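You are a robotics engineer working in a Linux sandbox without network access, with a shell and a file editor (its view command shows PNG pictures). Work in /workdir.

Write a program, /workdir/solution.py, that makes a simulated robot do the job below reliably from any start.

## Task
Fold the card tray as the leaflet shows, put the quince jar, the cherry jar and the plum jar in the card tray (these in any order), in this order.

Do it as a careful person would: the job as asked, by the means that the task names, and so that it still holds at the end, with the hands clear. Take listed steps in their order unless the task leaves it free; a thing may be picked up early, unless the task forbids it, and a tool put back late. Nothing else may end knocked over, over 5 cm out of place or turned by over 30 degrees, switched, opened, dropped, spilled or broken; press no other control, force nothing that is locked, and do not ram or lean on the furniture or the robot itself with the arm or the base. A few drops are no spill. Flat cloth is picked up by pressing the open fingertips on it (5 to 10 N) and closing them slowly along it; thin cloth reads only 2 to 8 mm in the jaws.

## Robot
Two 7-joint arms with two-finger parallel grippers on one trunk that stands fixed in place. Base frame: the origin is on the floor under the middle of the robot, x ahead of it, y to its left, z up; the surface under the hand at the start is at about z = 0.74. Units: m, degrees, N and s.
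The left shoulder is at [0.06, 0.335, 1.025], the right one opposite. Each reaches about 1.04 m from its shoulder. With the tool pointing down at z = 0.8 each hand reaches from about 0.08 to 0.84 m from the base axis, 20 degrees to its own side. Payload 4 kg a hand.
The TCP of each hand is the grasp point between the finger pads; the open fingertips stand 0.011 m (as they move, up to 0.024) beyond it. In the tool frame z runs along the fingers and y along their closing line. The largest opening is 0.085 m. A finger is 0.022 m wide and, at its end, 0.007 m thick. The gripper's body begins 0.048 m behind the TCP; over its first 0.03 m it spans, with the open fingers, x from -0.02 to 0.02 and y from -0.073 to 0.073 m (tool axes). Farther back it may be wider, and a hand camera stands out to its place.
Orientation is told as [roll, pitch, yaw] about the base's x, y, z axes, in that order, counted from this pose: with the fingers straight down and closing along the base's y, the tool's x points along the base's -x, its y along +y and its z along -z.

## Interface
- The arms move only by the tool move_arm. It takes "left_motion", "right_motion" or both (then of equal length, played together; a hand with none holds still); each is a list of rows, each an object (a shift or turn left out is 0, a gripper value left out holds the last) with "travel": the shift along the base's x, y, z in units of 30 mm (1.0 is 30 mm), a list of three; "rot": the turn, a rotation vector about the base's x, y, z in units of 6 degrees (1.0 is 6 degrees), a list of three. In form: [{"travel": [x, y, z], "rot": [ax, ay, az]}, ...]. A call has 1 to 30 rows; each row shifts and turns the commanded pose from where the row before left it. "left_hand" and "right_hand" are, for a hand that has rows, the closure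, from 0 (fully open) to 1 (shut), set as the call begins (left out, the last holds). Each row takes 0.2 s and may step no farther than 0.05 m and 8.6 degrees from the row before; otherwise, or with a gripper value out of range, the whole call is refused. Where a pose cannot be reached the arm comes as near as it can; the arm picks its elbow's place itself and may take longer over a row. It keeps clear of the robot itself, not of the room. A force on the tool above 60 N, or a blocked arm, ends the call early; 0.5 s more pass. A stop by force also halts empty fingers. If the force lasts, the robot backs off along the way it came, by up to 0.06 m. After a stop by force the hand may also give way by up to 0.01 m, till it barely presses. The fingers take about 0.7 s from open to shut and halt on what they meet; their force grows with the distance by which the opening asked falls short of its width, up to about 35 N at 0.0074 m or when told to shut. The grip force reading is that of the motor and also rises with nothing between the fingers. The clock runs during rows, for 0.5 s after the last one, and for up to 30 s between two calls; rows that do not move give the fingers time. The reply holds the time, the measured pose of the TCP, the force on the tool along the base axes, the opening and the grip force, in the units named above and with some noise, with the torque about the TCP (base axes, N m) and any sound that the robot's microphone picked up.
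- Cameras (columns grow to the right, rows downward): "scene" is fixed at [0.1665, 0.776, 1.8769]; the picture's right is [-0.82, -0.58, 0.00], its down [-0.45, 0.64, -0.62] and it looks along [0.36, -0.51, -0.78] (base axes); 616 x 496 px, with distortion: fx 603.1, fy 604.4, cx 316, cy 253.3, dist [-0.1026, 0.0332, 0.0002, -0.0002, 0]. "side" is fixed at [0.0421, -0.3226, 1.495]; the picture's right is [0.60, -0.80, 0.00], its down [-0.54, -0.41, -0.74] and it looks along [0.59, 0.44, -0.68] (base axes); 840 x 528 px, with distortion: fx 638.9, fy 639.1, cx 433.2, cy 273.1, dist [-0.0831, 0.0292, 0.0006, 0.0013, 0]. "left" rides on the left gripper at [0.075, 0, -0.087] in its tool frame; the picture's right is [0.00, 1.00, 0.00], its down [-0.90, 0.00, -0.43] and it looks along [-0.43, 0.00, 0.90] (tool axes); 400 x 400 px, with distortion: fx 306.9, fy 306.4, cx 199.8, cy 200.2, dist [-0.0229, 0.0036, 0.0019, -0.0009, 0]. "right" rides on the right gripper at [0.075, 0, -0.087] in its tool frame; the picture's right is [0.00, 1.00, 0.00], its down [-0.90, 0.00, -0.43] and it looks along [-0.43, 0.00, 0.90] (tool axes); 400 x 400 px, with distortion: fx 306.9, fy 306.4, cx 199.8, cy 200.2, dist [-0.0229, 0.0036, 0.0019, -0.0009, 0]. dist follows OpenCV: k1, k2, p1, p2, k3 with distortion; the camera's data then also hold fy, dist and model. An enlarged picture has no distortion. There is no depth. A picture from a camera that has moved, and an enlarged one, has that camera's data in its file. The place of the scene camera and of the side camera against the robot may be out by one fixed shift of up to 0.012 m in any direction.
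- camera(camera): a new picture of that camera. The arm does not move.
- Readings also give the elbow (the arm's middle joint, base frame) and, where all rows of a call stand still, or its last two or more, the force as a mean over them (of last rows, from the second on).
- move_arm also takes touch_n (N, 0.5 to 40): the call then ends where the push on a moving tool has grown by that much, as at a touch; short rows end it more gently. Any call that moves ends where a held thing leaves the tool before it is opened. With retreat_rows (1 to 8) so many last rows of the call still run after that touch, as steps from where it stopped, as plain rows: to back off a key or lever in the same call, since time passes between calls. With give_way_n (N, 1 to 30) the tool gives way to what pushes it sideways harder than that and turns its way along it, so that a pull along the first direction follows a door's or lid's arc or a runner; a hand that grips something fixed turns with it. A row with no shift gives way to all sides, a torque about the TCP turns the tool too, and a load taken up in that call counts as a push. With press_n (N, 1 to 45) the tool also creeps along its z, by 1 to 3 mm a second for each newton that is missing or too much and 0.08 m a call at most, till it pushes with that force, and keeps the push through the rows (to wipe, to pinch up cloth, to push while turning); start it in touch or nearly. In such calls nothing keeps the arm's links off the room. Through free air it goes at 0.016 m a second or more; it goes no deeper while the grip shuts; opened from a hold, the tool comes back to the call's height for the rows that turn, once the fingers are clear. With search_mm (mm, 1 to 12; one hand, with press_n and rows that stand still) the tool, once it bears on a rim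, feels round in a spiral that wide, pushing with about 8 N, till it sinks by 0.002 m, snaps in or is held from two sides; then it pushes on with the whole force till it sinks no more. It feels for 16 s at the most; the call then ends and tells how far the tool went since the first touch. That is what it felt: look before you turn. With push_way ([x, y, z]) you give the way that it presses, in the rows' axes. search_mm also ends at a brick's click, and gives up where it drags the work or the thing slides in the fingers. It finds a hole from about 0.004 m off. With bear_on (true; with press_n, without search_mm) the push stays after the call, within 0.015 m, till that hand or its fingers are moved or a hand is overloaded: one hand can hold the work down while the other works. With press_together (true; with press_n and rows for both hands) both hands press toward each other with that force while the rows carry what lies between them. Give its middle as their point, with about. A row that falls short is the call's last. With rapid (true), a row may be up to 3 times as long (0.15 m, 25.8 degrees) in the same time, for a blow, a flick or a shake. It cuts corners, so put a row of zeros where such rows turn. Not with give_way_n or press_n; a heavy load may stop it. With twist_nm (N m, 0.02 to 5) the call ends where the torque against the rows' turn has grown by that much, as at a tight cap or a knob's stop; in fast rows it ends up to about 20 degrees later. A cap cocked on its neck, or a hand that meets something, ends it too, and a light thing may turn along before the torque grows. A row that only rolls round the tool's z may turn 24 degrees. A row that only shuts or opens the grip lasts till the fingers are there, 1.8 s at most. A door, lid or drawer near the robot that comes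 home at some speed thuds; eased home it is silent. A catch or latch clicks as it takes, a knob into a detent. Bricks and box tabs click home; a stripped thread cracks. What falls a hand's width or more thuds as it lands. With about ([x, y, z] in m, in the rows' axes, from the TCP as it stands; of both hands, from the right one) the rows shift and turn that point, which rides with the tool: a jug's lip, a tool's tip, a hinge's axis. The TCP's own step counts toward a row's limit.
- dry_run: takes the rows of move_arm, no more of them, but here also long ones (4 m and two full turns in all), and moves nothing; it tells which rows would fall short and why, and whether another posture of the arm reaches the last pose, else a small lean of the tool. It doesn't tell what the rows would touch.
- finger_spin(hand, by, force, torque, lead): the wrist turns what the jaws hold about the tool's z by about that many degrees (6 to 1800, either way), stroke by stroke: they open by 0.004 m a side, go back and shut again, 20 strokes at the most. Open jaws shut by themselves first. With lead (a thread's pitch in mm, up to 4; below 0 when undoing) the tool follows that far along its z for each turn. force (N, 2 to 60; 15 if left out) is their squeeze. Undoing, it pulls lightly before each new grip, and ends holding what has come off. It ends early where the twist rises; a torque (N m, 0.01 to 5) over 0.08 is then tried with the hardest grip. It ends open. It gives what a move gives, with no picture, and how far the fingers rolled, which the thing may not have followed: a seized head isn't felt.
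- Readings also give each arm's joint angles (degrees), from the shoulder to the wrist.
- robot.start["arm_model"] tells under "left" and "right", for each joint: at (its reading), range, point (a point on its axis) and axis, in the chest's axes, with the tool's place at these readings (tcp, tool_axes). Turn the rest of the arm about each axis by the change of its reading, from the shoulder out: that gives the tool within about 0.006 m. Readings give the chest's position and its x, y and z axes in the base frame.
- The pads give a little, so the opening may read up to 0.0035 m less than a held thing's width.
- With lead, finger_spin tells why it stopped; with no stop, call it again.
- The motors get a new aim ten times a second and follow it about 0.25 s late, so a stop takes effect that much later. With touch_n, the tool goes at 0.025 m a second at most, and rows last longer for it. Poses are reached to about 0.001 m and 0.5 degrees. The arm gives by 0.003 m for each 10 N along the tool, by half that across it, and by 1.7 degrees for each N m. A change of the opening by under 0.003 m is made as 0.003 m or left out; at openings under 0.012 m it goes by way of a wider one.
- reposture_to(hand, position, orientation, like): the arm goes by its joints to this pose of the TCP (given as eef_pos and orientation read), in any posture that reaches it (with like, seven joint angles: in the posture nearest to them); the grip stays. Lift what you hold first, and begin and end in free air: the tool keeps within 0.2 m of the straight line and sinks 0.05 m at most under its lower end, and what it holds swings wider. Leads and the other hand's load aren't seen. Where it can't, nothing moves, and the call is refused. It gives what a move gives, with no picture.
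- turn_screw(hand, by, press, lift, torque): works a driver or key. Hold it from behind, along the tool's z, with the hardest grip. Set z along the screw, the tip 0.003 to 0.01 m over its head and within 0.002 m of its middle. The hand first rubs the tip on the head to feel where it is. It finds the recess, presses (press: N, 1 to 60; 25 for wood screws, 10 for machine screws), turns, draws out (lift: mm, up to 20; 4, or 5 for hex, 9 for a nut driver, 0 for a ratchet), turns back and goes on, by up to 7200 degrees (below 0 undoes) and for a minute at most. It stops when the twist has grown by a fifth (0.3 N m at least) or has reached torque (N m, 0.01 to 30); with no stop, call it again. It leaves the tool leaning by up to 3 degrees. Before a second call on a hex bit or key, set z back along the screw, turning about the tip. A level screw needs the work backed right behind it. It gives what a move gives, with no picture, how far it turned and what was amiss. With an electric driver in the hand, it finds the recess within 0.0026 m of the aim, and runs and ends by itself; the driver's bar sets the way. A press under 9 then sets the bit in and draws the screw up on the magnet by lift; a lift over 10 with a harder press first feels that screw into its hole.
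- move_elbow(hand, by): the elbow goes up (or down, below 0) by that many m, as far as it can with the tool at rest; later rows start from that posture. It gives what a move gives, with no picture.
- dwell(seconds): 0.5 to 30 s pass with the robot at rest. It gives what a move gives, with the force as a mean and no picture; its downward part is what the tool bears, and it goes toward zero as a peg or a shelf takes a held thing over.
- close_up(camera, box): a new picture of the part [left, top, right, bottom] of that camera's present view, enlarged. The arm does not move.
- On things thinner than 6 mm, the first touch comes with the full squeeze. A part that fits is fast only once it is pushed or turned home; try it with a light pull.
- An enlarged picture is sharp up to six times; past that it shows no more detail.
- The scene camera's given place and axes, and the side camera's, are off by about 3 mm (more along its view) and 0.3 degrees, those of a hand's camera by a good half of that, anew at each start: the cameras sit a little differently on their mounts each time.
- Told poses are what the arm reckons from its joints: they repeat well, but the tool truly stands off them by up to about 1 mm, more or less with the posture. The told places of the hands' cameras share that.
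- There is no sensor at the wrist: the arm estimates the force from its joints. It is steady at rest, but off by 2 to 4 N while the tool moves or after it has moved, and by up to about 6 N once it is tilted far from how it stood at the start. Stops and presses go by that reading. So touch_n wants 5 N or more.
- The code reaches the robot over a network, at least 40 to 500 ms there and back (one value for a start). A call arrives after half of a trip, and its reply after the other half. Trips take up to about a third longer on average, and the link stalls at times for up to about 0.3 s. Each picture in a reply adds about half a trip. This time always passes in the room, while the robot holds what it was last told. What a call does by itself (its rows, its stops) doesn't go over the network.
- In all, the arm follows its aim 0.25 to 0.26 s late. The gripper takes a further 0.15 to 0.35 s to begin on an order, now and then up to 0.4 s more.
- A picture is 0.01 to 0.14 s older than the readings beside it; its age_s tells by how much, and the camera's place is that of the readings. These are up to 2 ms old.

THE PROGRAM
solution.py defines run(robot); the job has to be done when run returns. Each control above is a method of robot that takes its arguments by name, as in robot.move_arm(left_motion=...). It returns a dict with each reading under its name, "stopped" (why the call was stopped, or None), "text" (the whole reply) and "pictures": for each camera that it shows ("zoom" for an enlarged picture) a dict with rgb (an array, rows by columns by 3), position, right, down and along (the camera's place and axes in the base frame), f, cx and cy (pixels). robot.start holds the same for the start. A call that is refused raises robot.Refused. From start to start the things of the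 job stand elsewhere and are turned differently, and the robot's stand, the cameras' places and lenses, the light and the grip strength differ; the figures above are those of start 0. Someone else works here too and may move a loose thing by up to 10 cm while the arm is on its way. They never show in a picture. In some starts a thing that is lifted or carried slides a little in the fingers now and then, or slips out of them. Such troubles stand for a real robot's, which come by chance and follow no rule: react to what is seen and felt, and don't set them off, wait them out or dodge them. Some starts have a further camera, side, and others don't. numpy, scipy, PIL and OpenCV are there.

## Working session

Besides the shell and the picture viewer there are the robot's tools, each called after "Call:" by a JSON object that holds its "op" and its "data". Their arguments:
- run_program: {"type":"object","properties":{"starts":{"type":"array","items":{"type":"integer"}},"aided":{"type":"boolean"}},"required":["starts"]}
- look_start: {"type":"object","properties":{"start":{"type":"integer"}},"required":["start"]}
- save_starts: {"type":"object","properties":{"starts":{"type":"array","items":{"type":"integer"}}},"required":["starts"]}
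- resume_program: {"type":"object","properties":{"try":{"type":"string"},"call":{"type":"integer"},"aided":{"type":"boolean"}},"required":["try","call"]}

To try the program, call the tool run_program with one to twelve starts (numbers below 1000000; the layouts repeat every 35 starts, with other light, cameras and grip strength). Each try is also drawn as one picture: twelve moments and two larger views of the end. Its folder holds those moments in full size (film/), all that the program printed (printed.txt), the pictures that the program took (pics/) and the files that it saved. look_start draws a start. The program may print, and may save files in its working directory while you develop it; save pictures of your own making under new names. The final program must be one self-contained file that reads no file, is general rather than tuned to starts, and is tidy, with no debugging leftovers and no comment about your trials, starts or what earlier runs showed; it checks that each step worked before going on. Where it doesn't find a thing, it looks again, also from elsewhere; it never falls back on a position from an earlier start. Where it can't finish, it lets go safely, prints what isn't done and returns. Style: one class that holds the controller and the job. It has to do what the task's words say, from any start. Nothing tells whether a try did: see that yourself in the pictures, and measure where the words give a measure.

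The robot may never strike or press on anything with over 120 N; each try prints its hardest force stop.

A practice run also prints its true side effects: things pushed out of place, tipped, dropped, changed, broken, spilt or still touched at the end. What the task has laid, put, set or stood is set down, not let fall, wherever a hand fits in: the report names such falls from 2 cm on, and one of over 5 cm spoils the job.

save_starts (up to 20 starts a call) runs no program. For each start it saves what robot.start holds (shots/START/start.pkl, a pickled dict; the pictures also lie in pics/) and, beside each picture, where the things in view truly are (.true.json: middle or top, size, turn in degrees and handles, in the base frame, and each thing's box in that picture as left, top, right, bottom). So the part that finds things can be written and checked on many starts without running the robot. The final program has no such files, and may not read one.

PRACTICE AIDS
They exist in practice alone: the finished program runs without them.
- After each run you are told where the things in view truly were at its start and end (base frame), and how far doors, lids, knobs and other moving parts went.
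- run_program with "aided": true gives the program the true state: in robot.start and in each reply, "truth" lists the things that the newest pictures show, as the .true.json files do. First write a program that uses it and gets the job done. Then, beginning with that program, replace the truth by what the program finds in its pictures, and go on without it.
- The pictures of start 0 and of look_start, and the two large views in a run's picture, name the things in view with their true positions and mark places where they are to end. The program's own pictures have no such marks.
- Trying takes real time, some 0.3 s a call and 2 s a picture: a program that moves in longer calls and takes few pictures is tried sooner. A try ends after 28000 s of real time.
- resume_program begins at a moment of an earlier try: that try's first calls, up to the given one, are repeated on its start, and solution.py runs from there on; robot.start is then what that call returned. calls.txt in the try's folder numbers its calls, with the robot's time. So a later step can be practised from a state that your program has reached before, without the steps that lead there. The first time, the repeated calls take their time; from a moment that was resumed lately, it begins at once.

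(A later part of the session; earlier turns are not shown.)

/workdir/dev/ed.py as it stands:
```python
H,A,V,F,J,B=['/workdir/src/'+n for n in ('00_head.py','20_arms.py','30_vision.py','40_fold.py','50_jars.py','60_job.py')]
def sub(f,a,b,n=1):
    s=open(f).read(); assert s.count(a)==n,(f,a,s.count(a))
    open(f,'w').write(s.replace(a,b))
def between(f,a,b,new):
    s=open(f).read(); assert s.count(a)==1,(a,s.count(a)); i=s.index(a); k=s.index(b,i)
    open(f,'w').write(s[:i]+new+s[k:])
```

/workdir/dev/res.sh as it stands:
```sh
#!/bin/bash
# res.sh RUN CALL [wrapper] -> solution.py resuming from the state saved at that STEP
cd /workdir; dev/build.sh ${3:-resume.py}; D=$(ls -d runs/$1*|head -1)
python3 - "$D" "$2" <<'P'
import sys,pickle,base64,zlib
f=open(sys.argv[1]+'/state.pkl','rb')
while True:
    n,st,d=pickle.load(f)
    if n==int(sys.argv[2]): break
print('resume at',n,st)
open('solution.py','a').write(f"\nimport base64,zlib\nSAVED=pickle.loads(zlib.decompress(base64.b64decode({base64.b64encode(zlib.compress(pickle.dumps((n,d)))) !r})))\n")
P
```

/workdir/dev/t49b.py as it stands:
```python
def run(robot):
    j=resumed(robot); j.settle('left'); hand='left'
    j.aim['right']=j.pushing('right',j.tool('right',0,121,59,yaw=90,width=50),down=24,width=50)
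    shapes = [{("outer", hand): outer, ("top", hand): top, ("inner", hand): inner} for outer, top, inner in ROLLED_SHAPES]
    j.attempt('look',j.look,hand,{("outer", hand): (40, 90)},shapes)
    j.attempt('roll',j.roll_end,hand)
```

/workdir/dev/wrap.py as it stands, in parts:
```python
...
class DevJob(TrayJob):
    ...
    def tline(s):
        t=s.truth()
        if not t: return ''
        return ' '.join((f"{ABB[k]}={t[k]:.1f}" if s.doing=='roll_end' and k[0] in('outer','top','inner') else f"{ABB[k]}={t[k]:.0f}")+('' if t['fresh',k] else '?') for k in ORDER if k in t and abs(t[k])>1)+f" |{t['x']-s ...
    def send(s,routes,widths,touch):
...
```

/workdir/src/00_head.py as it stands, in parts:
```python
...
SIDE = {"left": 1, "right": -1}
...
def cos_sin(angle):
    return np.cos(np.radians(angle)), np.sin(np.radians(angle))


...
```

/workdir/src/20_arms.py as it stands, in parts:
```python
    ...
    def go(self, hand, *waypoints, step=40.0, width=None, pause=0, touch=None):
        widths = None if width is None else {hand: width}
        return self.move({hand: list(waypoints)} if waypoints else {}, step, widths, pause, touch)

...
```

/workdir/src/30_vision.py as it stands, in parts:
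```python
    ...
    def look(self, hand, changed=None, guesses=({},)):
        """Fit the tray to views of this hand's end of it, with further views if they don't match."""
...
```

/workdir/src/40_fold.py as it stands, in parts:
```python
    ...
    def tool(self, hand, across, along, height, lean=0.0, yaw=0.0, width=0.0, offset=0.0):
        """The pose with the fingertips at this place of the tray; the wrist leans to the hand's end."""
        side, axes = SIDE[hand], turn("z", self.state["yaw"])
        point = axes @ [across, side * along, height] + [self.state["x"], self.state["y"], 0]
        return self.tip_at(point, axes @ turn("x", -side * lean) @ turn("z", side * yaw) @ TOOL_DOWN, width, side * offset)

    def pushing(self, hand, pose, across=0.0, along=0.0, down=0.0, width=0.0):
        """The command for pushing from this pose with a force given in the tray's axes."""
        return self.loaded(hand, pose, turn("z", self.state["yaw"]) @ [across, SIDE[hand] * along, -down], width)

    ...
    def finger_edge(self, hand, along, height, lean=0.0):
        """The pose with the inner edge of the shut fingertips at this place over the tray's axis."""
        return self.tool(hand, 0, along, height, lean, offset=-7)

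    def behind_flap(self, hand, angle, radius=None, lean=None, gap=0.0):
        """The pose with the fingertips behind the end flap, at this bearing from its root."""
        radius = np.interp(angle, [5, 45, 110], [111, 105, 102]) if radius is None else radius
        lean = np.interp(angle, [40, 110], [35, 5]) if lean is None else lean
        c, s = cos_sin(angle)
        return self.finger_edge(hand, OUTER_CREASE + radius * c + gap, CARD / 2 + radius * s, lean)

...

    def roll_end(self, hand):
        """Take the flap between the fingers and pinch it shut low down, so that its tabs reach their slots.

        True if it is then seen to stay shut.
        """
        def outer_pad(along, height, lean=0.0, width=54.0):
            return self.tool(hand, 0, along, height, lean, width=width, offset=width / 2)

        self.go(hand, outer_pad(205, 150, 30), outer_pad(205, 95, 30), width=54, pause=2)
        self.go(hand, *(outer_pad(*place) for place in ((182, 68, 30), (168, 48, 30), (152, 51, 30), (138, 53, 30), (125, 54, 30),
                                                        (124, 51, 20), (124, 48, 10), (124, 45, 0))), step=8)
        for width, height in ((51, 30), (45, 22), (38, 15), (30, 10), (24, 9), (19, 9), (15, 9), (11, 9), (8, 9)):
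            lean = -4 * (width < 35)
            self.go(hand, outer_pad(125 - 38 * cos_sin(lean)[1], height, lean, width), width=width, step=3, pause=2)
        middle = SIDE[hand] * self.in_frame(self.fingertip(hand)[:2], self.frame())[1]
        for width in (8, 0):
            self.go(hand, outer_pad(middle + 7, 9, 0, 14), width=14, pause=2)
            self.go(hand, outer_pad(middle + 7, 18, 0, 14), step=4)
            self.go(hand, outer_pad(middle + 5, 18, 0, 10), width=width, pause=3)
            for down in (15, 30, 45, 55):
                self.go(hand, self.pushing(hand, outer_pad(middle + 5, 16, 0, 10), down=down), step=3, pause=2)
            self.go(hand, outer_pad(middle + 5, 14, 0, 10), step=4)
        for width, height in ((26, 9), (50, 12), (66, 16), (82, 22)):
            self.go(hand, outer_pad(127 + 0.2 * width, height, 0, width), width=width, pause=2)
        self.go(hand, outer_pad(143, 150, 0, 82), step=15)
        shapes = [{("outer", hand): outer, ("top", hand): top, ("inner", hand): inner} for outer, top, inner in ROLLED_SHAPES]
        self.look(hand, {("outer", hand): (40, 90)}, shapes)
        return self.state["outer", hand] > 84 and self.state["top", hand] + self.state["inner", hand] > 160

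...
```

```bash
cd /workdir && python3 - <<'P'
import sys; sys.path.insert(0,'dev')
from ed import *
between(F,'        middle = SIDE[hand]','        for width, height in ((26, 9)','')
sub(F,'((26, 9), (50, 12),','((14, 9), (26, 9), (50, 12),')
sub(F,'''    def roll_end(self, hand):''','''    def set_top_crease(self, hand):
        """Stand the bent flap up again, and press its top strip down past square.

        The more set this crease has, the harder the rolled end pushes its own tabs into their slots.
        """
        def on_strip(lean, inward, down):
            sine = cos_sin(lean)[1]
            return self.pushing(hand, self.tool(hand, 0, 119.5 + 4 * sine, 65.5 + 3 * sine, lean), 0, -inward, down)

        bearing = self.state["outer", hand] - 18
        self.go(hand, self.finger_edge(hand, 215, 150, 20), self.behind_flap(hand, bearing, 59, 45, gap=25), width=0)
        self.go(hand, *(self.behind_flap(hand, angle, 59, 45) for angle in np.linspace(bearing, 90, 10)), step=10)
        self.go(hand, self.finger_edge(hand, 122, 66, 45), on_strip(45, 3, 2), step=3, pause=1)
        for lean, inward, down in ((45, 6, 6), (30, 6, 12), (15, 5, 18), (0, 5, 24), (-12, 5, 32)):
            self.go(hand, on_strip(lean, inward, down), step=3, pause=15 * (lean < 0))
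        self.go(hand, on_strip(-6, 2, 4), *(self.finger_edge(hand, *place) for place in ((114, 74), (135, 78), (175, 75), (190, 110))),
                step=6)
        self.state.update({("outer", hand): 51.0, ("top", hand): 56.0})
        self.look(hand)

    def roll_end(self, hand):''')
P
sed -i "s/s.doing=='roll_end'/s.doing in('roll_end','set_top_crease')/" dev/wrap.py
sed -i "s/    j.attempt('roll',j.roll_end,hand)/    j.attempt('set',j.set_top_crease,hand); j.attempt('roll',j.roll_end,hand)/" dev/t49b.py
dev/res.sh 065_start49 242 t49b.py
```

```text
resume at 242 fit
```

Call:
{"op": "resume_program", "data": {"try": "065_start49", "call": 263, "aided": true}}

```text
start 49: the program ran to its end; ended at 708 s after 40 calls; force stops 0; side effects: harvest left front ear is still touched; harvest left back ear is still touched; picture: runs/073_start49/film.png
truly, at the start (base frame, m): card tray middle [0.657, 0.016, 0.741], turned 96.0 degrees; quince jar middle [0.601, 0.426, 0.776], turned 69.0 degrees; card tray inside top [0.653, 0.016, 0.743], turned 96.0 degrees; cherry jar middle [0.496, -0.256, 0.776], turned -39.0 degrees; plum jar middle [0.583, -0.45, 0.776], turned 144.0 degrees; card tray right back ear middle [0.546, 0.156, 0.741], turned to 0.0 degrees (shut 90.0, open 0.0); card tray right wall top middle [0.638, 0.205, 0.741], turned to 0.0 degrees (shut 90.0, open 0.0); card tray right outer wall middle [0.642, 0.17, 0.741], turned to 0.0 degrees (shut 90.0, open 0.0); card tray right inner wall middle [0.635, 0.239, 0.741], turned to 0.0 degrees (shut 90.0, open 0.0); card tray back wall middle [0.56, 0.006, 0.741], turned to 0.0 degrees (shut 90.0, open 0.0); card tray left back ear middle [0.576, -0.143, 0.741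], turned to 0.0 degrees (shut 90.0, open 0.0); card tray right front ear middle [0.738, 0.175, 0.741], turned to 0.0 degrees (shut 90.0, open 0.0); card tray left inner wall middle [0.68, -0.207, 0.741], turned to 0.0 degrees (shut 90.0, open 0.0); card tray left wall top middle [0.676, -0.173, 0.741], turned to 0.0 degrees (shut 90.0, open 0.0); card tray left outer wall middle [0.673, -0.138, 0.741], turned to 0.0 degrees (shut 90.0, open 0.0); card tray front wall middle [0.755, 0.026, 0.741], turned to 0.0 degrees (shut 90.0, open 0.0)
truly, at the end (base frame, m): card tray middle [0.516, 0.066, 0.741], turned 92.0 degrees; quince jar middle [0.601, 0.426, 0.776], turned 69.0 degrees; card tray inside top [0.512, 0.066, 0.743], turned 92.0 degrees; cherry jar middle [0.498, -0.362, 0.776], turned -39.0 degrees; plum jar middle [0.583, -0.45, 0.776], turned 144.0 degrees; card tray left back ear middle [0.485, -0.055, 0.771], turned to 89.2 degrees (shut 90.0, open 0.0); card tray left front ear middle [0.556, -0.053, 0.771], turned to 88.4 degrees (shut 90.0, open 0.0); card tray left outer wall middle [0.522, -0.079, 0.764], turned to 45.7 degrees (shut 90.0, open 0.0); card tray left wall top middle [0.523, -0.103, 0.789], turned to 1.3 degrees (shut 90.0, open 0.0); card tray left inner wall middle [0.523, -0.114, 0.821], turned to 26.2 degrees (shut 90.0, open 0.0); card tray back wall middle [0.451, 0.064, 0.773], turned to 91.9 degrees (shut 90.0, open 0.0); card tray front wall middle [0.581, 0.069, 0.773], turned to 92.0 degrees (shut 90.0, open 0.0); card tray right back ear middle [0.475, 0.185, 0.771], turned to 88.5 degrees (shut 90.0, open 0.0); card tray right front ear middle [0.546, 0.188, 0.771], turned to 88.6 degrees (shut 90.0, open 0.0); card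 tray right inner wall middle [0.51, 0.198, 0.806], turned to 66.1 degrees (shut 90.0, open 0.0); card tray right wall top middle [0.509, 0.229, 0.794], turned to 47.0 degrees (shut 90.0, open 0.0)
truly, parts that move: card tray right back ear turns from 90 (shut) to 0 (open) degrees: 0 at the start, 0 to 90 on the way, 88.5 at the end; card tray right wall top turns from 90 (shut) to 0 (open) degrees: 0 at the start, 0 to 68.7 on the way, 47 at the end; card tray right outer wall turns from 90 (shut) to 0 (open) degrees: 0 at the start, 0 to 90.4 on the way, 72.3 at the end; card tray right inner wall turns from 90 (shut) to 0 (open) degrees: 0 at the start, 0 to 111.3 on the way, 66.1 at the end; card tray back wall turns from 90 (shut) to 0 (open) degrees: 0 at the start, 0 to 92 on the way, 91.9 at the end; card tray left back ear turns from 90 (shut) to 0 (open) degrees: 0 at the start, 0 to 95.3 on the way, 89.2 at the end; card tray right front ear turns from 90 (shut) to 0 (open) degrees: 0 at the start, 0 to 90 on the way, 88.6 at the end; card tray left inner wall turns from 90 (shut) to 0 (open) degrees: 0 at the start, 0 to 26.3 on the way, 26.2 at the end
```

```bash
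cd /workdir; W=190 ./rl '3,$' | sed -E 's/RO=[^|]*//'
```

```text
/workdir/runs/073_start49/
FIT True mis0.0003 0.6s [518.3 74.3 2.8] err(1.3,2.3,0.8) LO=55 LT=44/47 LI=67 
[247] set_top_crease L(1,199.5,32.1) F(0,-0,0) LO=50.9 LT=47.1 LI=65.0 |-1,-2,2 a-1 
[248] set_top_crease L(1,128.0,55.9) F(1,2,1) LO=86.3 LT=45.1 LI=65.0 |-1,-3,2 a-1 
[249] set_top_crease L(0,121.6,67.8) F(0,3,-2) LO=89.2 LT=44.0 LI=65.0 |-1,-3,7 a-1 t3 
[250] set_top_crease L(0,120.7,66.2) F(1,5,-1) LO=90.4 LT=43.7 LI=65.0 |-1,-3,7 a-1 t2 
[251] set_top_crease L(-2,120.1,61.6) F(0,5,0) LO=90.4 LT=43.8 LI=64.9 |-2,-6,4 a-1 t1 
[252] set_top_crease L(-2,120.6,59.2) F(1,5,3) LO=90.4 LT=45.4 LI=63.6 |-2,-9,1 a-1 
[253] set_top_crease L(-2,122.0,61.3) F(-1,9,11) LO=90.4 LT=53.1 LI=56.8 |-2,-9,1 a-1 
[254] set_top_crease L(-2,122.4,63.0) F(-1,11,23) LO=90.4 LT=64.4 LI=50.0 |-2,-9,1 a-1 
[255] set_top_crease L(-0,196.1,111.0) F(-0,0,-2) LO=51.1 LT=47.1 LI=54.7 |-1,-12,1 a-1 
[256] rise L(0,195.1,150.5) F(-1,2,-1) LO=51 LT=47 LI=55 |-1,-12,1 a-1 
[257] look L(-1,138.9,220.4) F(-1,1,-1) LO=51 LT=47 LI=55 |-1,-12,1 a-1 
[259] look L(-71,179.3,270.6) F(1,0,-1) LO=51 LT=47 LI=55 |-1,-12,1 a-1 
FIT True mis0.0000 5.8s [517.9 65. 3. ] err(0.9,3.0,1.0) NW=91 FW=93 LNE=94/88 LFE=85/90 RNE=87/95 RFE=87/94 LO=56/51 LT=40/47 LI=59/55 
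[261] roll_end L(0,181.6,108.0) F(-0,2,-1) w54 LO=51.0 LT=47.1 LI=54.7 |-1,-3,1 a-1 
[262] roll_end L(1,96.7,45.8) F(-1,3,1) w55 LO=87.5 LT=47.6 LI=71.6 |-2,-3,1 a-1 
[263] roll_end L(1,98.4,29.5) F(0,1,1) w50 LO=88.9 LT=55.6 LI=78.7 |-2,-3,1 a-1 
[264] roll_end L(1,102.0,22.0) F(0,-0,0) w45 LO=88.6 LT=59.5 LI=84.6 |-2,-3,1 a-1 
[265] roll_end L(0,105.4,14.9) F(1,-1,1) w38 LO=88.7 LT=63.5 LI=89.6 |-2,-3,1 a-1 
[266] roll_end L(1,111.9,9.1) F(0,-0,-0) w30 LO=88.9 LT=65.7 LI=99.0 |-2,-3,1 a-1 
[267] roll_end L(0,115.2,7.7) F(-0,-1,-1) w24 LO=89.4 LT=66.2 LI=104.4 |-2,-3,1 a-1 
[268] roll_end L(0,117.1,8.7) F(-1,-2,-2) w20 LO=89.7 LT=67.5 LI=107.4 |-2,-3,1 a-1 
[269] roll_end L(0,119.6,8.4) F(-1,-2,-2) w15 LO=90.0 LT=68.7 LI=110.9 |-2,-3,2 a-1 
[270] roll_end L(-0,120.4,8.4) F(-1,-3,-2) w12 LO=90.0 LT=68.7 LI=111.2 |-2,-1,2 a-1 
[271] roll_end L(1,121.5,9.8) F(-1,-3,1) w11 LO=90.0 LT=68.7 LI=111.3 |-1,1,2 a-1 
[272] roll_end L(1,122.3,8.9) F(-1,1,-1) w14 LO=90.0 LT=68.3 LI=110.4 |-2,1,2 a-1 
[273] roll_end L(0,118.7,8.8) F(1,1,0) w26 LO=89.2 LT=68.1 LI=100.7 |-2,1,1 a-1 
[274] roll_end L(0,111.4,12.4) F(-0,1,-1) w50 LO=87.4 LT=63.2 LI=85.7 |-2,1,1 a-1 
[275] roll_end L(1,107.7,15.8) F(-0,3,-0) w67 LO=76.5 LT=47.6 LI=66.9 |-2,1,1 a-1 
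[276] roll_end L(1,101.8,22.2) F(-1,2,-0) w83 LO=72.3 LT=47.2 LI=66.2 |-2,1,2 a-1 
[277] roll_end L(0,102.3,150.3) F(-0,2,-1) w83 LO=72.3? LT=47.0 LI=66.1 |-2,1,1 a-1 
[278] rise L(0,102.1,162.1) F(-0,0,-1) w83 LO=72? LT=47 LI=66 |-2,1,1 a-1 
[279] look L(0,140.1,219.3) F(-1,0,-2) LO=72? LT=47 LI=66 |-2,1,1 a-1 
[281] look L(-71,180.5,269.6) F(1,1,-0) LO=72? LT=47 LI=66 |-2,1,1 a-1 
FIT True mis0.0002 0.7s [517.4 67.6 3.1] err(1.4,1.6,1.1) NW=91 FW=94 LNE=93/88 LFE=85/89 RNE=87 RFE=87 LO=54/72 LT=48 LI=66 
```

```bash
cd /workdir && python3 - <<'P'
import glob,re
for d in sorted(glob.glob('runs/0[4-6]*/')):
    try: L=open(d+'log.txt').read().split('\n')
    except: continue
    g=lambda l,k:(lambda m:m and round(float(m.group(1))))(re.search(k+r'=([\d.]+)',l))
    dw=[l for l in L if 'draw_walls_in' in l]
    r=[l for l in L if 'roll_end L' in l]
    if not dw or not r: continue
    print(d[5:-1],'draw',[(g(l,'NW'),g(l,'FW')) for l in dw[-3:]],'roll',' '.join(f"{g(l,'NW')}/{g(l,'FW')}:{g(l,'LT')}"+('*' if 'LEFT' in l else '')+('c' if 'click' in l else '') for l in r[1:13]))
P
```

```text
052_start20 draw [(90, 91), (88, 88), (90, 90)] roll 90/91:70 90/90:86* 90/91:88 90/91:94 90/91:98 90/91:98 90/91:84 90/89:69* 90/91:69 90/91:69 90/91:69 90/91:70
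053_start0 draw [(88, 89), (90, 90), (91, 92)] roll 92/91:67 92/91:69* 92/91:77 92/91:84 92/91:88 92/91:92 92/91:84 92/91:75 92/91:71 92/91:72 92/91:72 92/91:73
053_start2 draw [(91, 91), (91, 91), (91, 91)] roll 91/91:67 91/91:69 91/91:71 91/91:71 91/91:72 91/91:72 91/91:72* 91/91:72 91/91:70 91/90:69* 91/91:69 91/91:70
053_start4 draw [(88, 90), (88, 91), (90, 92)] roll 90/91:72 90/90:86* 90/91:88 90/91:96 90/91:99 90/91:98 90/91:88 90/91:75 90/91:71 90/91:72 90/91:73 90/91:78
053_start5 draw [(89, 89), (89, 90), (90, 92)] roll 91/91:68 91/91:84 91/91:96 91/91:98 91/91:92* 91/91:92 91/90:78* 91/91:78 91/90:80* 91/91:80c 91/91:80 91/91:80
054_start7 draw [(88, 88), (91, 91), (92, 92)] roll 92/91:69 92/90:79* 92/91:80 92/91:80 92/91:78* 92/91:80 92/91:88 92/91:82 92/91:74 92/91:71 92/91:77 92/91:78
055_start1 draw [(88, 88), (91, 91), (91, 87)] roll 91/88:70 91/88:82 91/88:91 91/88:98 91/88:98 91/88:88 91/88:78 91/88:71 91/88:69 91/88:71 91/88:79 91/88:79
055_start3 draw [(85, 88), (85, 89), (87, 90)] roll 90/91:71 90/91:73 90/91:83* 90/91:83 90/91:87* 90/90:87 90/90:90 90/91:83 90/91:75 90/91:70 90/91:78 90/91:79
055_start6 draw [(86, 87), (90, 91), (91, 92)] roll 92/91:72 92/91:74 92/91:74 92/91:75 92/91:76 92/91:77 92/91:74 92/91:70 92/91:69 92/91:70 92/91:71 92/91:72
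064_start10 draw [(88, 88), (92, 91), (92, 92)] roll 92/91:68 92/91:69* 92/91:80 92/91:86 91/91:94 91/90:86* 91/91:86 91/91:80 91/91:73 90/91:78* 91/91:79 91/91:79
064_start11 draw [(86, 87), (90, 92), (92, 92)] roll 92/91:73 92/91:74 92/91:74 92/91:75 92/91:75 92/91:76 92/91:74 92/91:70 92/91:75 92/91:75 92/91:76 92/91:76
064_start12 draw [(87, 88), (90, 90), (92, 92)] roll 92/91:68 92/91:70 92/91:71* 92/91:72 92/91:72* 92/91:78 91/91:83 91/91:79 91/91:75 91/91:70 90/91:71* 91/91:71
064_start13 draw [(88, 89), (89, 90), (90, 91)] roll 91/91:73 91/91:86 91/91:94 91/91:98 91/91:98 91/91:85 91/91:76 91/91:71 91/91:74 91/91:75 91/91:80 91/91:80c
064_start8 draw [(86, 89), (84, 91), (86, 92)] roll 87/91:68 87/90:80* 87/91:82 87/91:90* 87/91:90 87/91:92 87/91:94 87/91:85 87/91:77 87/91:72 87/91:72 87/91:73
064_start9 draw [(88, 89), (89, 89), (89, 88)] roll 90/89:76 90/87:85* 90/90:87 90/88:94* 90/90:95 90/90:98 90/87:89* 90/88:90 90/88:76 90/88:72 90/87:80*c 90/88:80
066_start49 draw [(89, 90), (90, 89), (92, 91)] roll 92/91:69 92/90:86* 92/91:87 90/91:92* 91/91:92 91/91:98 91/91:98 91/91:85 91/91:76 90/91:80*c 90/91:80 90/91:81
```

```bash
cd /workdir; ls; wc -l src/*.py; cat src/40_fold.py
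```

```text
__pycache__
brief
dev
geo.py
last.sh
lg
lg.sh
pics
rl
runs
shots
solution.py
src
start0
view
   86 src/00_head.py
  134 src/20_arms.py
  426 src/30_vision.py
  295 src/40_fold.py
  283 src/50_jars.py
  144 src/60_job.py
 1368 total
    # ------------------------------------------------------------------ working on the tray

    def tool(self, hand, across, along, height, lean=0.0, yaw=0.0, width=0.0, offset=0.0):
        """The pose with the fingertips at this place of the tray; the wrist leans to the hand's end."""
        side, axes = SIDE[hand], turn("z", self.state["yaw"])
        point = axes @ [across, side * along, height] + [self.state["x"], self.state["y"], 0]
        return self.tip_at(point, axes @ turn("x", -side * lean) @ turn("z", side * yaw) @ TOOL_DOWN, width, side * offset)

    def pushing(self, hand, pose, across=0.0, along=0.0, down=0.0, width=0.0):
        """The command for pushing from this pose with a force given in the tray's axes."""
        return self.loaded(hand, pose, turn("z", self.state["yaw"]) @ [across, SIDE[hand] * along, -down], width)

    def expect(self, **angles):
        """Note the angles at which all creases of these kinds should now stand."""
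        self.state.update({name: float(angles[name[0]]) for name in self.state if name[0] in angles})

    def rise(self, *hands, height=150.0):
        """Let go of any hold slowly and lift these hands straight up, clear of tray and jars."""
        for hand in hands:
            if hand in self.holds:
                position, rotation = self.holds.pop(hand)
                self.go(hand, (position, rotation), (position + [0, 0, 25], rotation), step=5)
            position, rotation = self.aim[hand]
            missing = height - (position + rotation[:, 2] * self.finger_length(0))[2]
            if missing > 1:
                self.go(hand, (position + [0, 0, missing], rotation), step=30)

    def stand_by(self, hand):
        self.rise(hand)
        self.go(hand, self.overhead(hand, -40, 220, 170), width=0)

    def hold(self, hand, across, along, lean, height=CARD, force=35.0):
        """Pin the card to the table with the shut fingers."""
        def spot(above):
            return self.tool(hand, across, along, height + above + 7 * cos_sin(lean)[1], lean)

        self.rise(hand)
        self.go(hand, spot(140 - height), spot(90 - height), width=0)
        self.settle(hand)
        if self.go(hand, spot(8), step=8, touch=10):
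            raise RuntimeError("something is in the way of the hand that is to hold the card")
        self.holds[hand], self.held_at = spot(0), self.frame()
        self.go(hand, spot(0), self.pushing(hand, spot(0), down=force), step=5, pause=1)
        if self.force(hand)[2] < force / 2:
            raise RuntimeError("the hand that is to hold the card has not met it")

    def hold_floor(self, hand):
        """Hold the tray by its floor, so that the other hand can work at its own end."""
        if hand not in self.holds:
            self.stand_by(OTHER[hand])
            self.hold(hand, 0, 35, 10)

    def work_frame(self):
        """Where the blank is folded: square to the table's edge, and within reach of both hands."""
        return np.array([self.table_edge + WORK_FROM_EDGE, WORK_ASIDE, 0.0])

    def notch(self, hand, frame, gap=0.0):
        """Where this hand's fingertips fit into a corner between end flap and ear; the two lie diagonally."""
        across = SIDE[hand] * np.copysign(63.7 + 12.7 + gap, self.state["yaw"])
        return turn("z", frame[2])[:2, :2] @ [across, SIDE[hand] * (181.5 + 12.7 + gap)] + frame[:2]

    def slide_blank(self):
        """Catch the flat blank by two opposite corners and slide it to where it is folded."""
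        start, goal = self.frame(), self.work_frame()

        def corners(share, height, gap, down=0.0):
            frame = start + (goal - start) * share
            return {hand: self.loaded(hand, self.upright(hand, *self.notch(hand, frame, gap), height, 45 + side * frame[2]),
                                      (0, 0, -down)) for hand, side in SIDE.items()}

        def follow(stations, **options):
            return self.move({hand: [station[hand] for station in stations] for hand in SIDE}, **options)

        self.rise(*SIDE)
        follow([corners(0, 150, 6), corners(0, 90, 6)], widths=dict.fromkeys(SIDE, 0))
        self.settle(*SIDE)
        if self.misfit([self.without_jars(self.snap(hand)) for hand in SIDE]) > 0.03:
            raise RuntimeError("the blank has been moved")
        if follow([corners(0, 8, 6)], step=8, touch=12):
            raise RuntimeError("something is in the way of the hands that are to slide the blank")
        follow([corners(0, 0, 6, 2), corners(0, 0, 1, 2)], step=4, pause=1)
        count = int(max(np.linalg.norm((goal - start)[:2]) / 8, abs(start[2]) / 2, 2))
        follow([corners(share, 0, 1, 2) for share in np.linspace(0, 1, count)], step=14, pause=1)
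        follow([corners(1, 1, 5), corners(1, 15, 6)], step=5)
        self.state.update(zip(("x", "y", "yaw"), goal))
        self.rise(*SIDE)

    def break_wall_crease(self, hand, wall):
        """Give a flat long wall its first bend: pin it, and lever the rest of the blank up by its other edge.

        The finger gets its purchase where that edge overhangs the table, or already stands up.
        """
        helper, side = OTHER[hand], -wall
        self.stand_by(hand)
        self.hold(helper, 100 if wall == FAR else -86, 25, 30)
        self.look(hand)
        c, s = cos_sin(max(self.state["wall", side], 0))
        run, lift = 2 * WALL_CREASE + WALL_HEIGHT * c, WALL_HEIGHT * s
        radius, rest = np.hypot(run, lift), np.degrees(np.arctan2(lift, run))
        depth, squeeze = (14, 12) if side == NEAR else (lift - 1.5, 8)

        def finger(distance, height):
            return self.tool(hand, side * (distance - WALL_CREASE + 11), 20, height)

        def arc(angle, force=squeeze, gap=0.0):
            c, s = cos_sin(angle + rest)
            raising = 2.2 * min(1, angle / 15)
            pose = finger((radius - 0.5 + gap) * c, radius * s - depth)
            return self.pushing(hand, pose, wall * (force * c + raising * s), 0, force * s - raising * c)

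        self.go(hand, finger(run + 7, 130), finger(run + 7, lift + 15))
        if self.go(hand, finger(run + 7, lift - depth), step=5, touch=14):
            raise RuntimeError("the finger did not get past the blank's edge")
        brace = self.pushing(helper, self.holds[helper], side * squeeze * 0.4, 0, 35)
        self.move({hand: [arc(0)], helper: [brace]}, step=4, pause=1)
        self.go(hand, *map(arc, np.r_[np.linspace(0, 15, 11), np.linspace(17, 48, 14), np.linspace(48, 20, 15)]), step=10)
        self.move({hand: [arc(20, 0, gap=15)], helper: [self.pushing(helper, self.holds[helper], down=20)]}, step=5)
        self.go(hand, finger(run + 20, 130))
        self.rise(helper)
        self.stand_by(helper)
        self.state["wall", wall] = 20.0
        self.look(hand, {("wall", wall): (0, 50), ("wall", side): (0, 60)})

    def raise_wall(self, hand, wall):
        """Push a long wall up and far over, so that it springs back to about upright."""
        rest, most = self.state["wall", wall], 133

        def finger(distance, height, along=20):
            return self.tool(hand, wall * (WALL_CREASE + distance + 11), along, height)

        def push(angle, share=1.0):
            c, s = cos_sin(angle)
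            if angle < 90:
                pose = finger(WALL_HEIGHT * c + 1.5 * s, max(4, WALL_HEIGHT * s - 13))
                return self.pushing(hand, pose, -wall * share * 390 / (WALL_HEIGHT * s + 20 * c))
            return self.pushing(hand, finger(50 * c + 1.5 * s, 1.5 + 50 * s), -wall * 7 * s * share, 0, -7 * c * share)

        c, s = cos_sin(rest)
        outside = WALL_HEIGHT * c + 10
        self.go(hand, finger(outside, 130, 140), finger(outside, 130), finger(outside, max(4, WALL_HEIGHT * s - 13)))
        self.go(hand, *map(push, np.arange(rest, most + 1, (most - rest) / 20)), step=8, pause=16)
        self.go(hand, *(push(angle, (angle - 85) / (most - 85)) for angle in np.linspace(most, 85, 9)),
                finger(14, 52), finger(28, 52), step=6)
        self.go(hand, finger(32, 130), finger(32, 130, 140))
        self.state["wall", wall] = 73.0

    def fold_ear(self, hand, wall):
        """Sweep an ear round with the side of the shut fingers, far past square."""
        def sweep(angle, height=35.0, gap=0.0):
            c, s = cos_sin(angle)
            across = WALL_CREASE - 44 * s + (1.5 + gap) * c + 11 * np.clip(4 * c, -1, 1)
            along = EAR_CREASE + 44 * c + (1.5 + gap) * s + 12.5 * np.clip(4 * s, -1, 1)
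            return self.tool(hand, wall * across, along, height)

        rest = max(self.state["ear", hand, wall] - 10, 0)
        gap = 12 + 30 * cos_sin(min(self.state["wall", wall], 90))[0]
        self.go(hand, sweep(rest, 130, gap), sweep(rest, gap=gap))
        self.go(hand, *map(sweep, np.linspace(rest, 142, 18)), step=10, pause=18)
        self.go(hand, *map(sweep, np.linspace(142, 80, 10)), sweep(75, gap=5), sweep(65, gap=12), step=6)
        self.go(hand, sweep(65, 130, 12))
        self.state["ear", hand, wall] = 74.0

    def curl_flap(self, hand):
        """Bend the flat end flap's last panel up by its tab, so that a finger fits under it."""
        def finger(along, height):
            return self.tool(hand, 34, along + 7, height)

        def arc(angle, force=12.0, down=0.0, gap=0.0):
            c, s = cos_sin(angle)
            raising = 2.2 * min(1, angle / 30)
            pose = finger(190 + (66.5 + gap) * c, (66.5 + gap) * s)
            return self.pushing(hand, pose, 0, -force * c - raising * s, force * s - raising * c + down)

        self.go(hand, finger(268, 130), finger(265, 10))
        self.go(hand, self.pushing(hand, finger(261, 0), down=3), arc(0, down=3), step=4, pause=2)
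        self.go(hand, *map(arc, np.linspace(0, 60, 15)), step=7, pause=10)
        self.go(hand, arc(60, 3), arc(40, 0, gap=3), arc(30, 0, gap=20), step=8)
        self.state["inner", hand] = 25.0
        self.look(hand, {("inner", hand): (0, 60)})

    def finger_edge(self, hand, along, height, lean=0.0):
        """The pose with the inner edge of the shut fingertips at this place over the tray's axis."""
        return self.tool(hand, 0, along, height, lean, offset=-7)

    def behind_flap(self, hand, angle, radius=None, lean=None, gap=0.0):
        """The pose with the fingertips behind the end flap, at this bearing from its root."""
        radius = np.interp(angle, [5, 45, 110], [111, 105, 102]) if radius is None else radius
        lean = np.interp(angle, [40, 110], [35, 5]) if lean is None else lean
        c, s = cos_sin(angle)
        return self.finger_edge(hand, OUTER_CREASE + radius * c + gap, CARD / 2 + radius * s, lean)

    def get_behind_flap(self, hand):
        """Come in low from outside, under the flap's curled end; returns the bearing reached."""
        bearing = max(self.state["outer", hand] - 15, 5)
        along = OUTER_CREASE + 111 * cos_sin(bearing)[0] + 26
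        height = CARD / 2 + 111 * cos_sin(bearing)[1]
        self.go(hand, self.finger_edge(hand, along + 5, 150, 20), self.finger_edge(hand, along + 5, height + 25, 35))
        self.go(hand, self.finger_edge(hand, along, height, 35), self.behind_flap(hand, bearing), step=7)
        return bearing

    def raise_flap(self, hand):
        """Swing the end flap up against the ears; it springs back to about half way."""
        bearing = self.get_behind_flap(hand)
        self.go(hand, *(self.behind_flap(hand, angle) for angle in np.linspace(bearing, 116, 20)), step=12, pause=15)
        self.go(hand, *(self.behind_flap(hand, angle) for angle in np.linspace(116, 60, 11)),
                self.behind_flap(hand, 55, gap=25), step=12)
        self.state["outer", hand] = 48.0
        self.look(hand, {("outer", hand): (0, 80), ("inner", hand): (0, 60)})

    def draw_walls_in(self, hand):
        """Press on both ears at this end and draw them together, which stands the long walls upright."""
        def on_ears(along, height, width=FULL_OPEN):
            return self.tool(hand, 0, along, height, yaw=90, width=width)

        self.rise(hand, height=170)
        self.go(hand, on_ears(100, 170), on_ears(100, 90), width=FULL_OPEN)
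        self.settle(hand)
        self.go(hand, on_ears(131, 82), step=15)
        self.go(hand, self.pushing(hand, on_ears(131, 67), down=8, width=FULL_OPEN),
                self.pushing(hand, on_ears(121, 67), along=-2, down=10, width=FULL_OPEN), step=4)
        for width in (72, 60, 50):
            pose = on_ears(121, np.interp(width, [48, FULL_OPEN], [59, 67]), width)
            self.go(hand, self.pushing(hand, pose, down=12, width=width), width=width, pause=2)
        self.go(hand, self.pushing(hand, on_ears(121, 59, 50), down=24, width=50), step=3)
        self.holds[hand], self.held_at = on_ears(121, 62, 50), self.frame()
        self.expect(wall=90, ear=87)

    def leave_ears(self, hand):
        position, rotation = self.holds.pop(hand)
        self.go(hand, (position, rotation), (position + [0, 0, 12], rotation), step=4)
        self.go(hand, self.tool(hand, 0, 95, 90, yaw=90), self.tool(hand, 0, 95, 170, yaw=90), step=20)

    def break_top_crease(self, hand):
        """Stand the flap up against the ears and bend its narrow top strip over them."""
        bearing = self.get_behind_flap(hand)
        self.go(hand, *(self.behind_flap(hand, angle) for angle in np.linspace(bearing, 90, 11)), step=15)
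        self.go(hand, self.behind_flap(hand, 88, 92, 10), self.behind_flap(hand, 86, 80, 5),
                self.behind_flap(hand, 93, 80, 0), step=6, pause=1)
        for angle in np.linspace(15, 62, 5):
            (c, s), force = cos_sin(angle), min(8, angle / 4)
            pose = self.finger_edge(hand, 122.2 - 17.5 * s, 64.4 + 17.5 * c)
            self.go(hand, self.pushing(hand, pose, 0, -force * c, force * s), step=3)
        for along, height, inward, down in ((109, 70, 5, 12), (108, 68, 4, 15), (108, 66.5, 3, 18), (108, 65.8, 1, 24)):
            pose = self.pushing(hand, self.finger_edge(hand, along, height), 0, -inward, down)
            self.go(hand, pose, step=3, pause=15 * (down > 20))
        self.go(hand, *(self.finger_edge(hand, *place) for place in ((108, 68), (112, 74), (135, 78), (175, 75), (190, 110))),
                step=6)
        self.state.update({("outer", hand): 50.0, ("top", hand): 55.0, ("inner", hand): 27.0})
        self.look(hand, {("outer", hand): (20, 80), ("inner", hand): (0, 80)})

    def set_top_crease(self, hand):
        """Stand the bent flap up again, and press its top strip down past square.

        The more set this crease has, the harder the rolled end pushes its own tabs into their slots.
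        """
        def on_strip(lean, inward, down):
            sine = cos_sin(lean)[1]
            return self.pushing(hand, self.tool(hand, 0, 119.5 + 4 * sine, 65.5 + 3 * sine, lean), 0, -inward, down)

        bearing = self.state["outer", hand] - 18
        self.go(hand, self.finger_edge(hand, 215, 150, 20), self.behind_flap(hand, bearing, 59, 45, gap=25), width=0)
        self.go(hand, *(self.behind_flap(hand, angle, 59, 45) for angle in np.linspace(bearing, 90, 10)), step=10)
        self.go(hand, self.finger_edge(hand, 122, 66, 45), on_strip(45, 3, 2), step=3, pause=1)
        for lean, inward, down in ((45, 6, 6), (30, 6, 12), (15, 5, 18), (0, 5, 24), (-12, 5, 32)):
            self.go(hand, on_strip(lean, inward, down), step=3, pause=15 * (lean < 0))
        self.go(hand, on_strip(-6, 2, 4), *(self.finger_edge(hand, *place) for place in ((114, 74), (135, 78), (175, 75), (190, 110))),
                step=6)
        self.state.update({("outer", hand): 51.0, ("top", hand): 56.0})
        self.look(hand)

    def roll_end(self, hand):
        """Take the flap between the fingers and pinch it shut low down, so that its tabs reach their slots.

        True if it is then seen to stay shut.
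        """
        def outer_pad(along, height, lean=0.0, width=54.0):
            return self.tool(hand, 0, along, height, lean, width=width, offset=width / 2)

        self.go(hand, outer_pad(205, 150, 30), outer_pad(205, 95, 30), width=54, pause=2)
        self.go(hand, *(outer_pad(*place) for place in ((182, 68, 30), (168, 48, 30), (152, 51, 30), (138, 53, 30), (125, 54, 30),
                                                        (124, 51, 20), (124, 48, 10), (124, 45, 0))), step=8)
        for width, height in ((51, 30), (45, 22), (38, 15), (30, 10), (24, 9), (19, 9), (15, 9), (11, 9), (8, 9)):
            lean = -4 * (width < 35)
            self.go(hand, outer_pad(125 - 38 * cos_sin(lean)[1], height, lean, width), width=width, step=3, pause=2)
        for width, height in ((14, 9), (26, 9), (50, 12), (66, 16), (82, 22)):
            self.go(hand, outer_pad(127 + 0.2 * width, height, 0, width), width=width, pause=2)
        self.go(hand, outer_pad(143, 150, 0, 82), step=15)
        shapes = [{("outer", hand): outer, ("top", hand): top, ("inner", hand): inner} for outer, top, inner in ROLLED_SHAPES]
        self.look(hand, {("outer", hand): (40, 90)}, shapes)
        return self.state["outer", hand] > 84 and self.state["top", hand] + self.state["inner", hand] > 160

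    def press_end(self, hand):
        """Press on a rolled end, which drives its tabs home, and keep holding the tray there."""
        self.hold(hand, 0, 119, 0, height=66, force=28)
```

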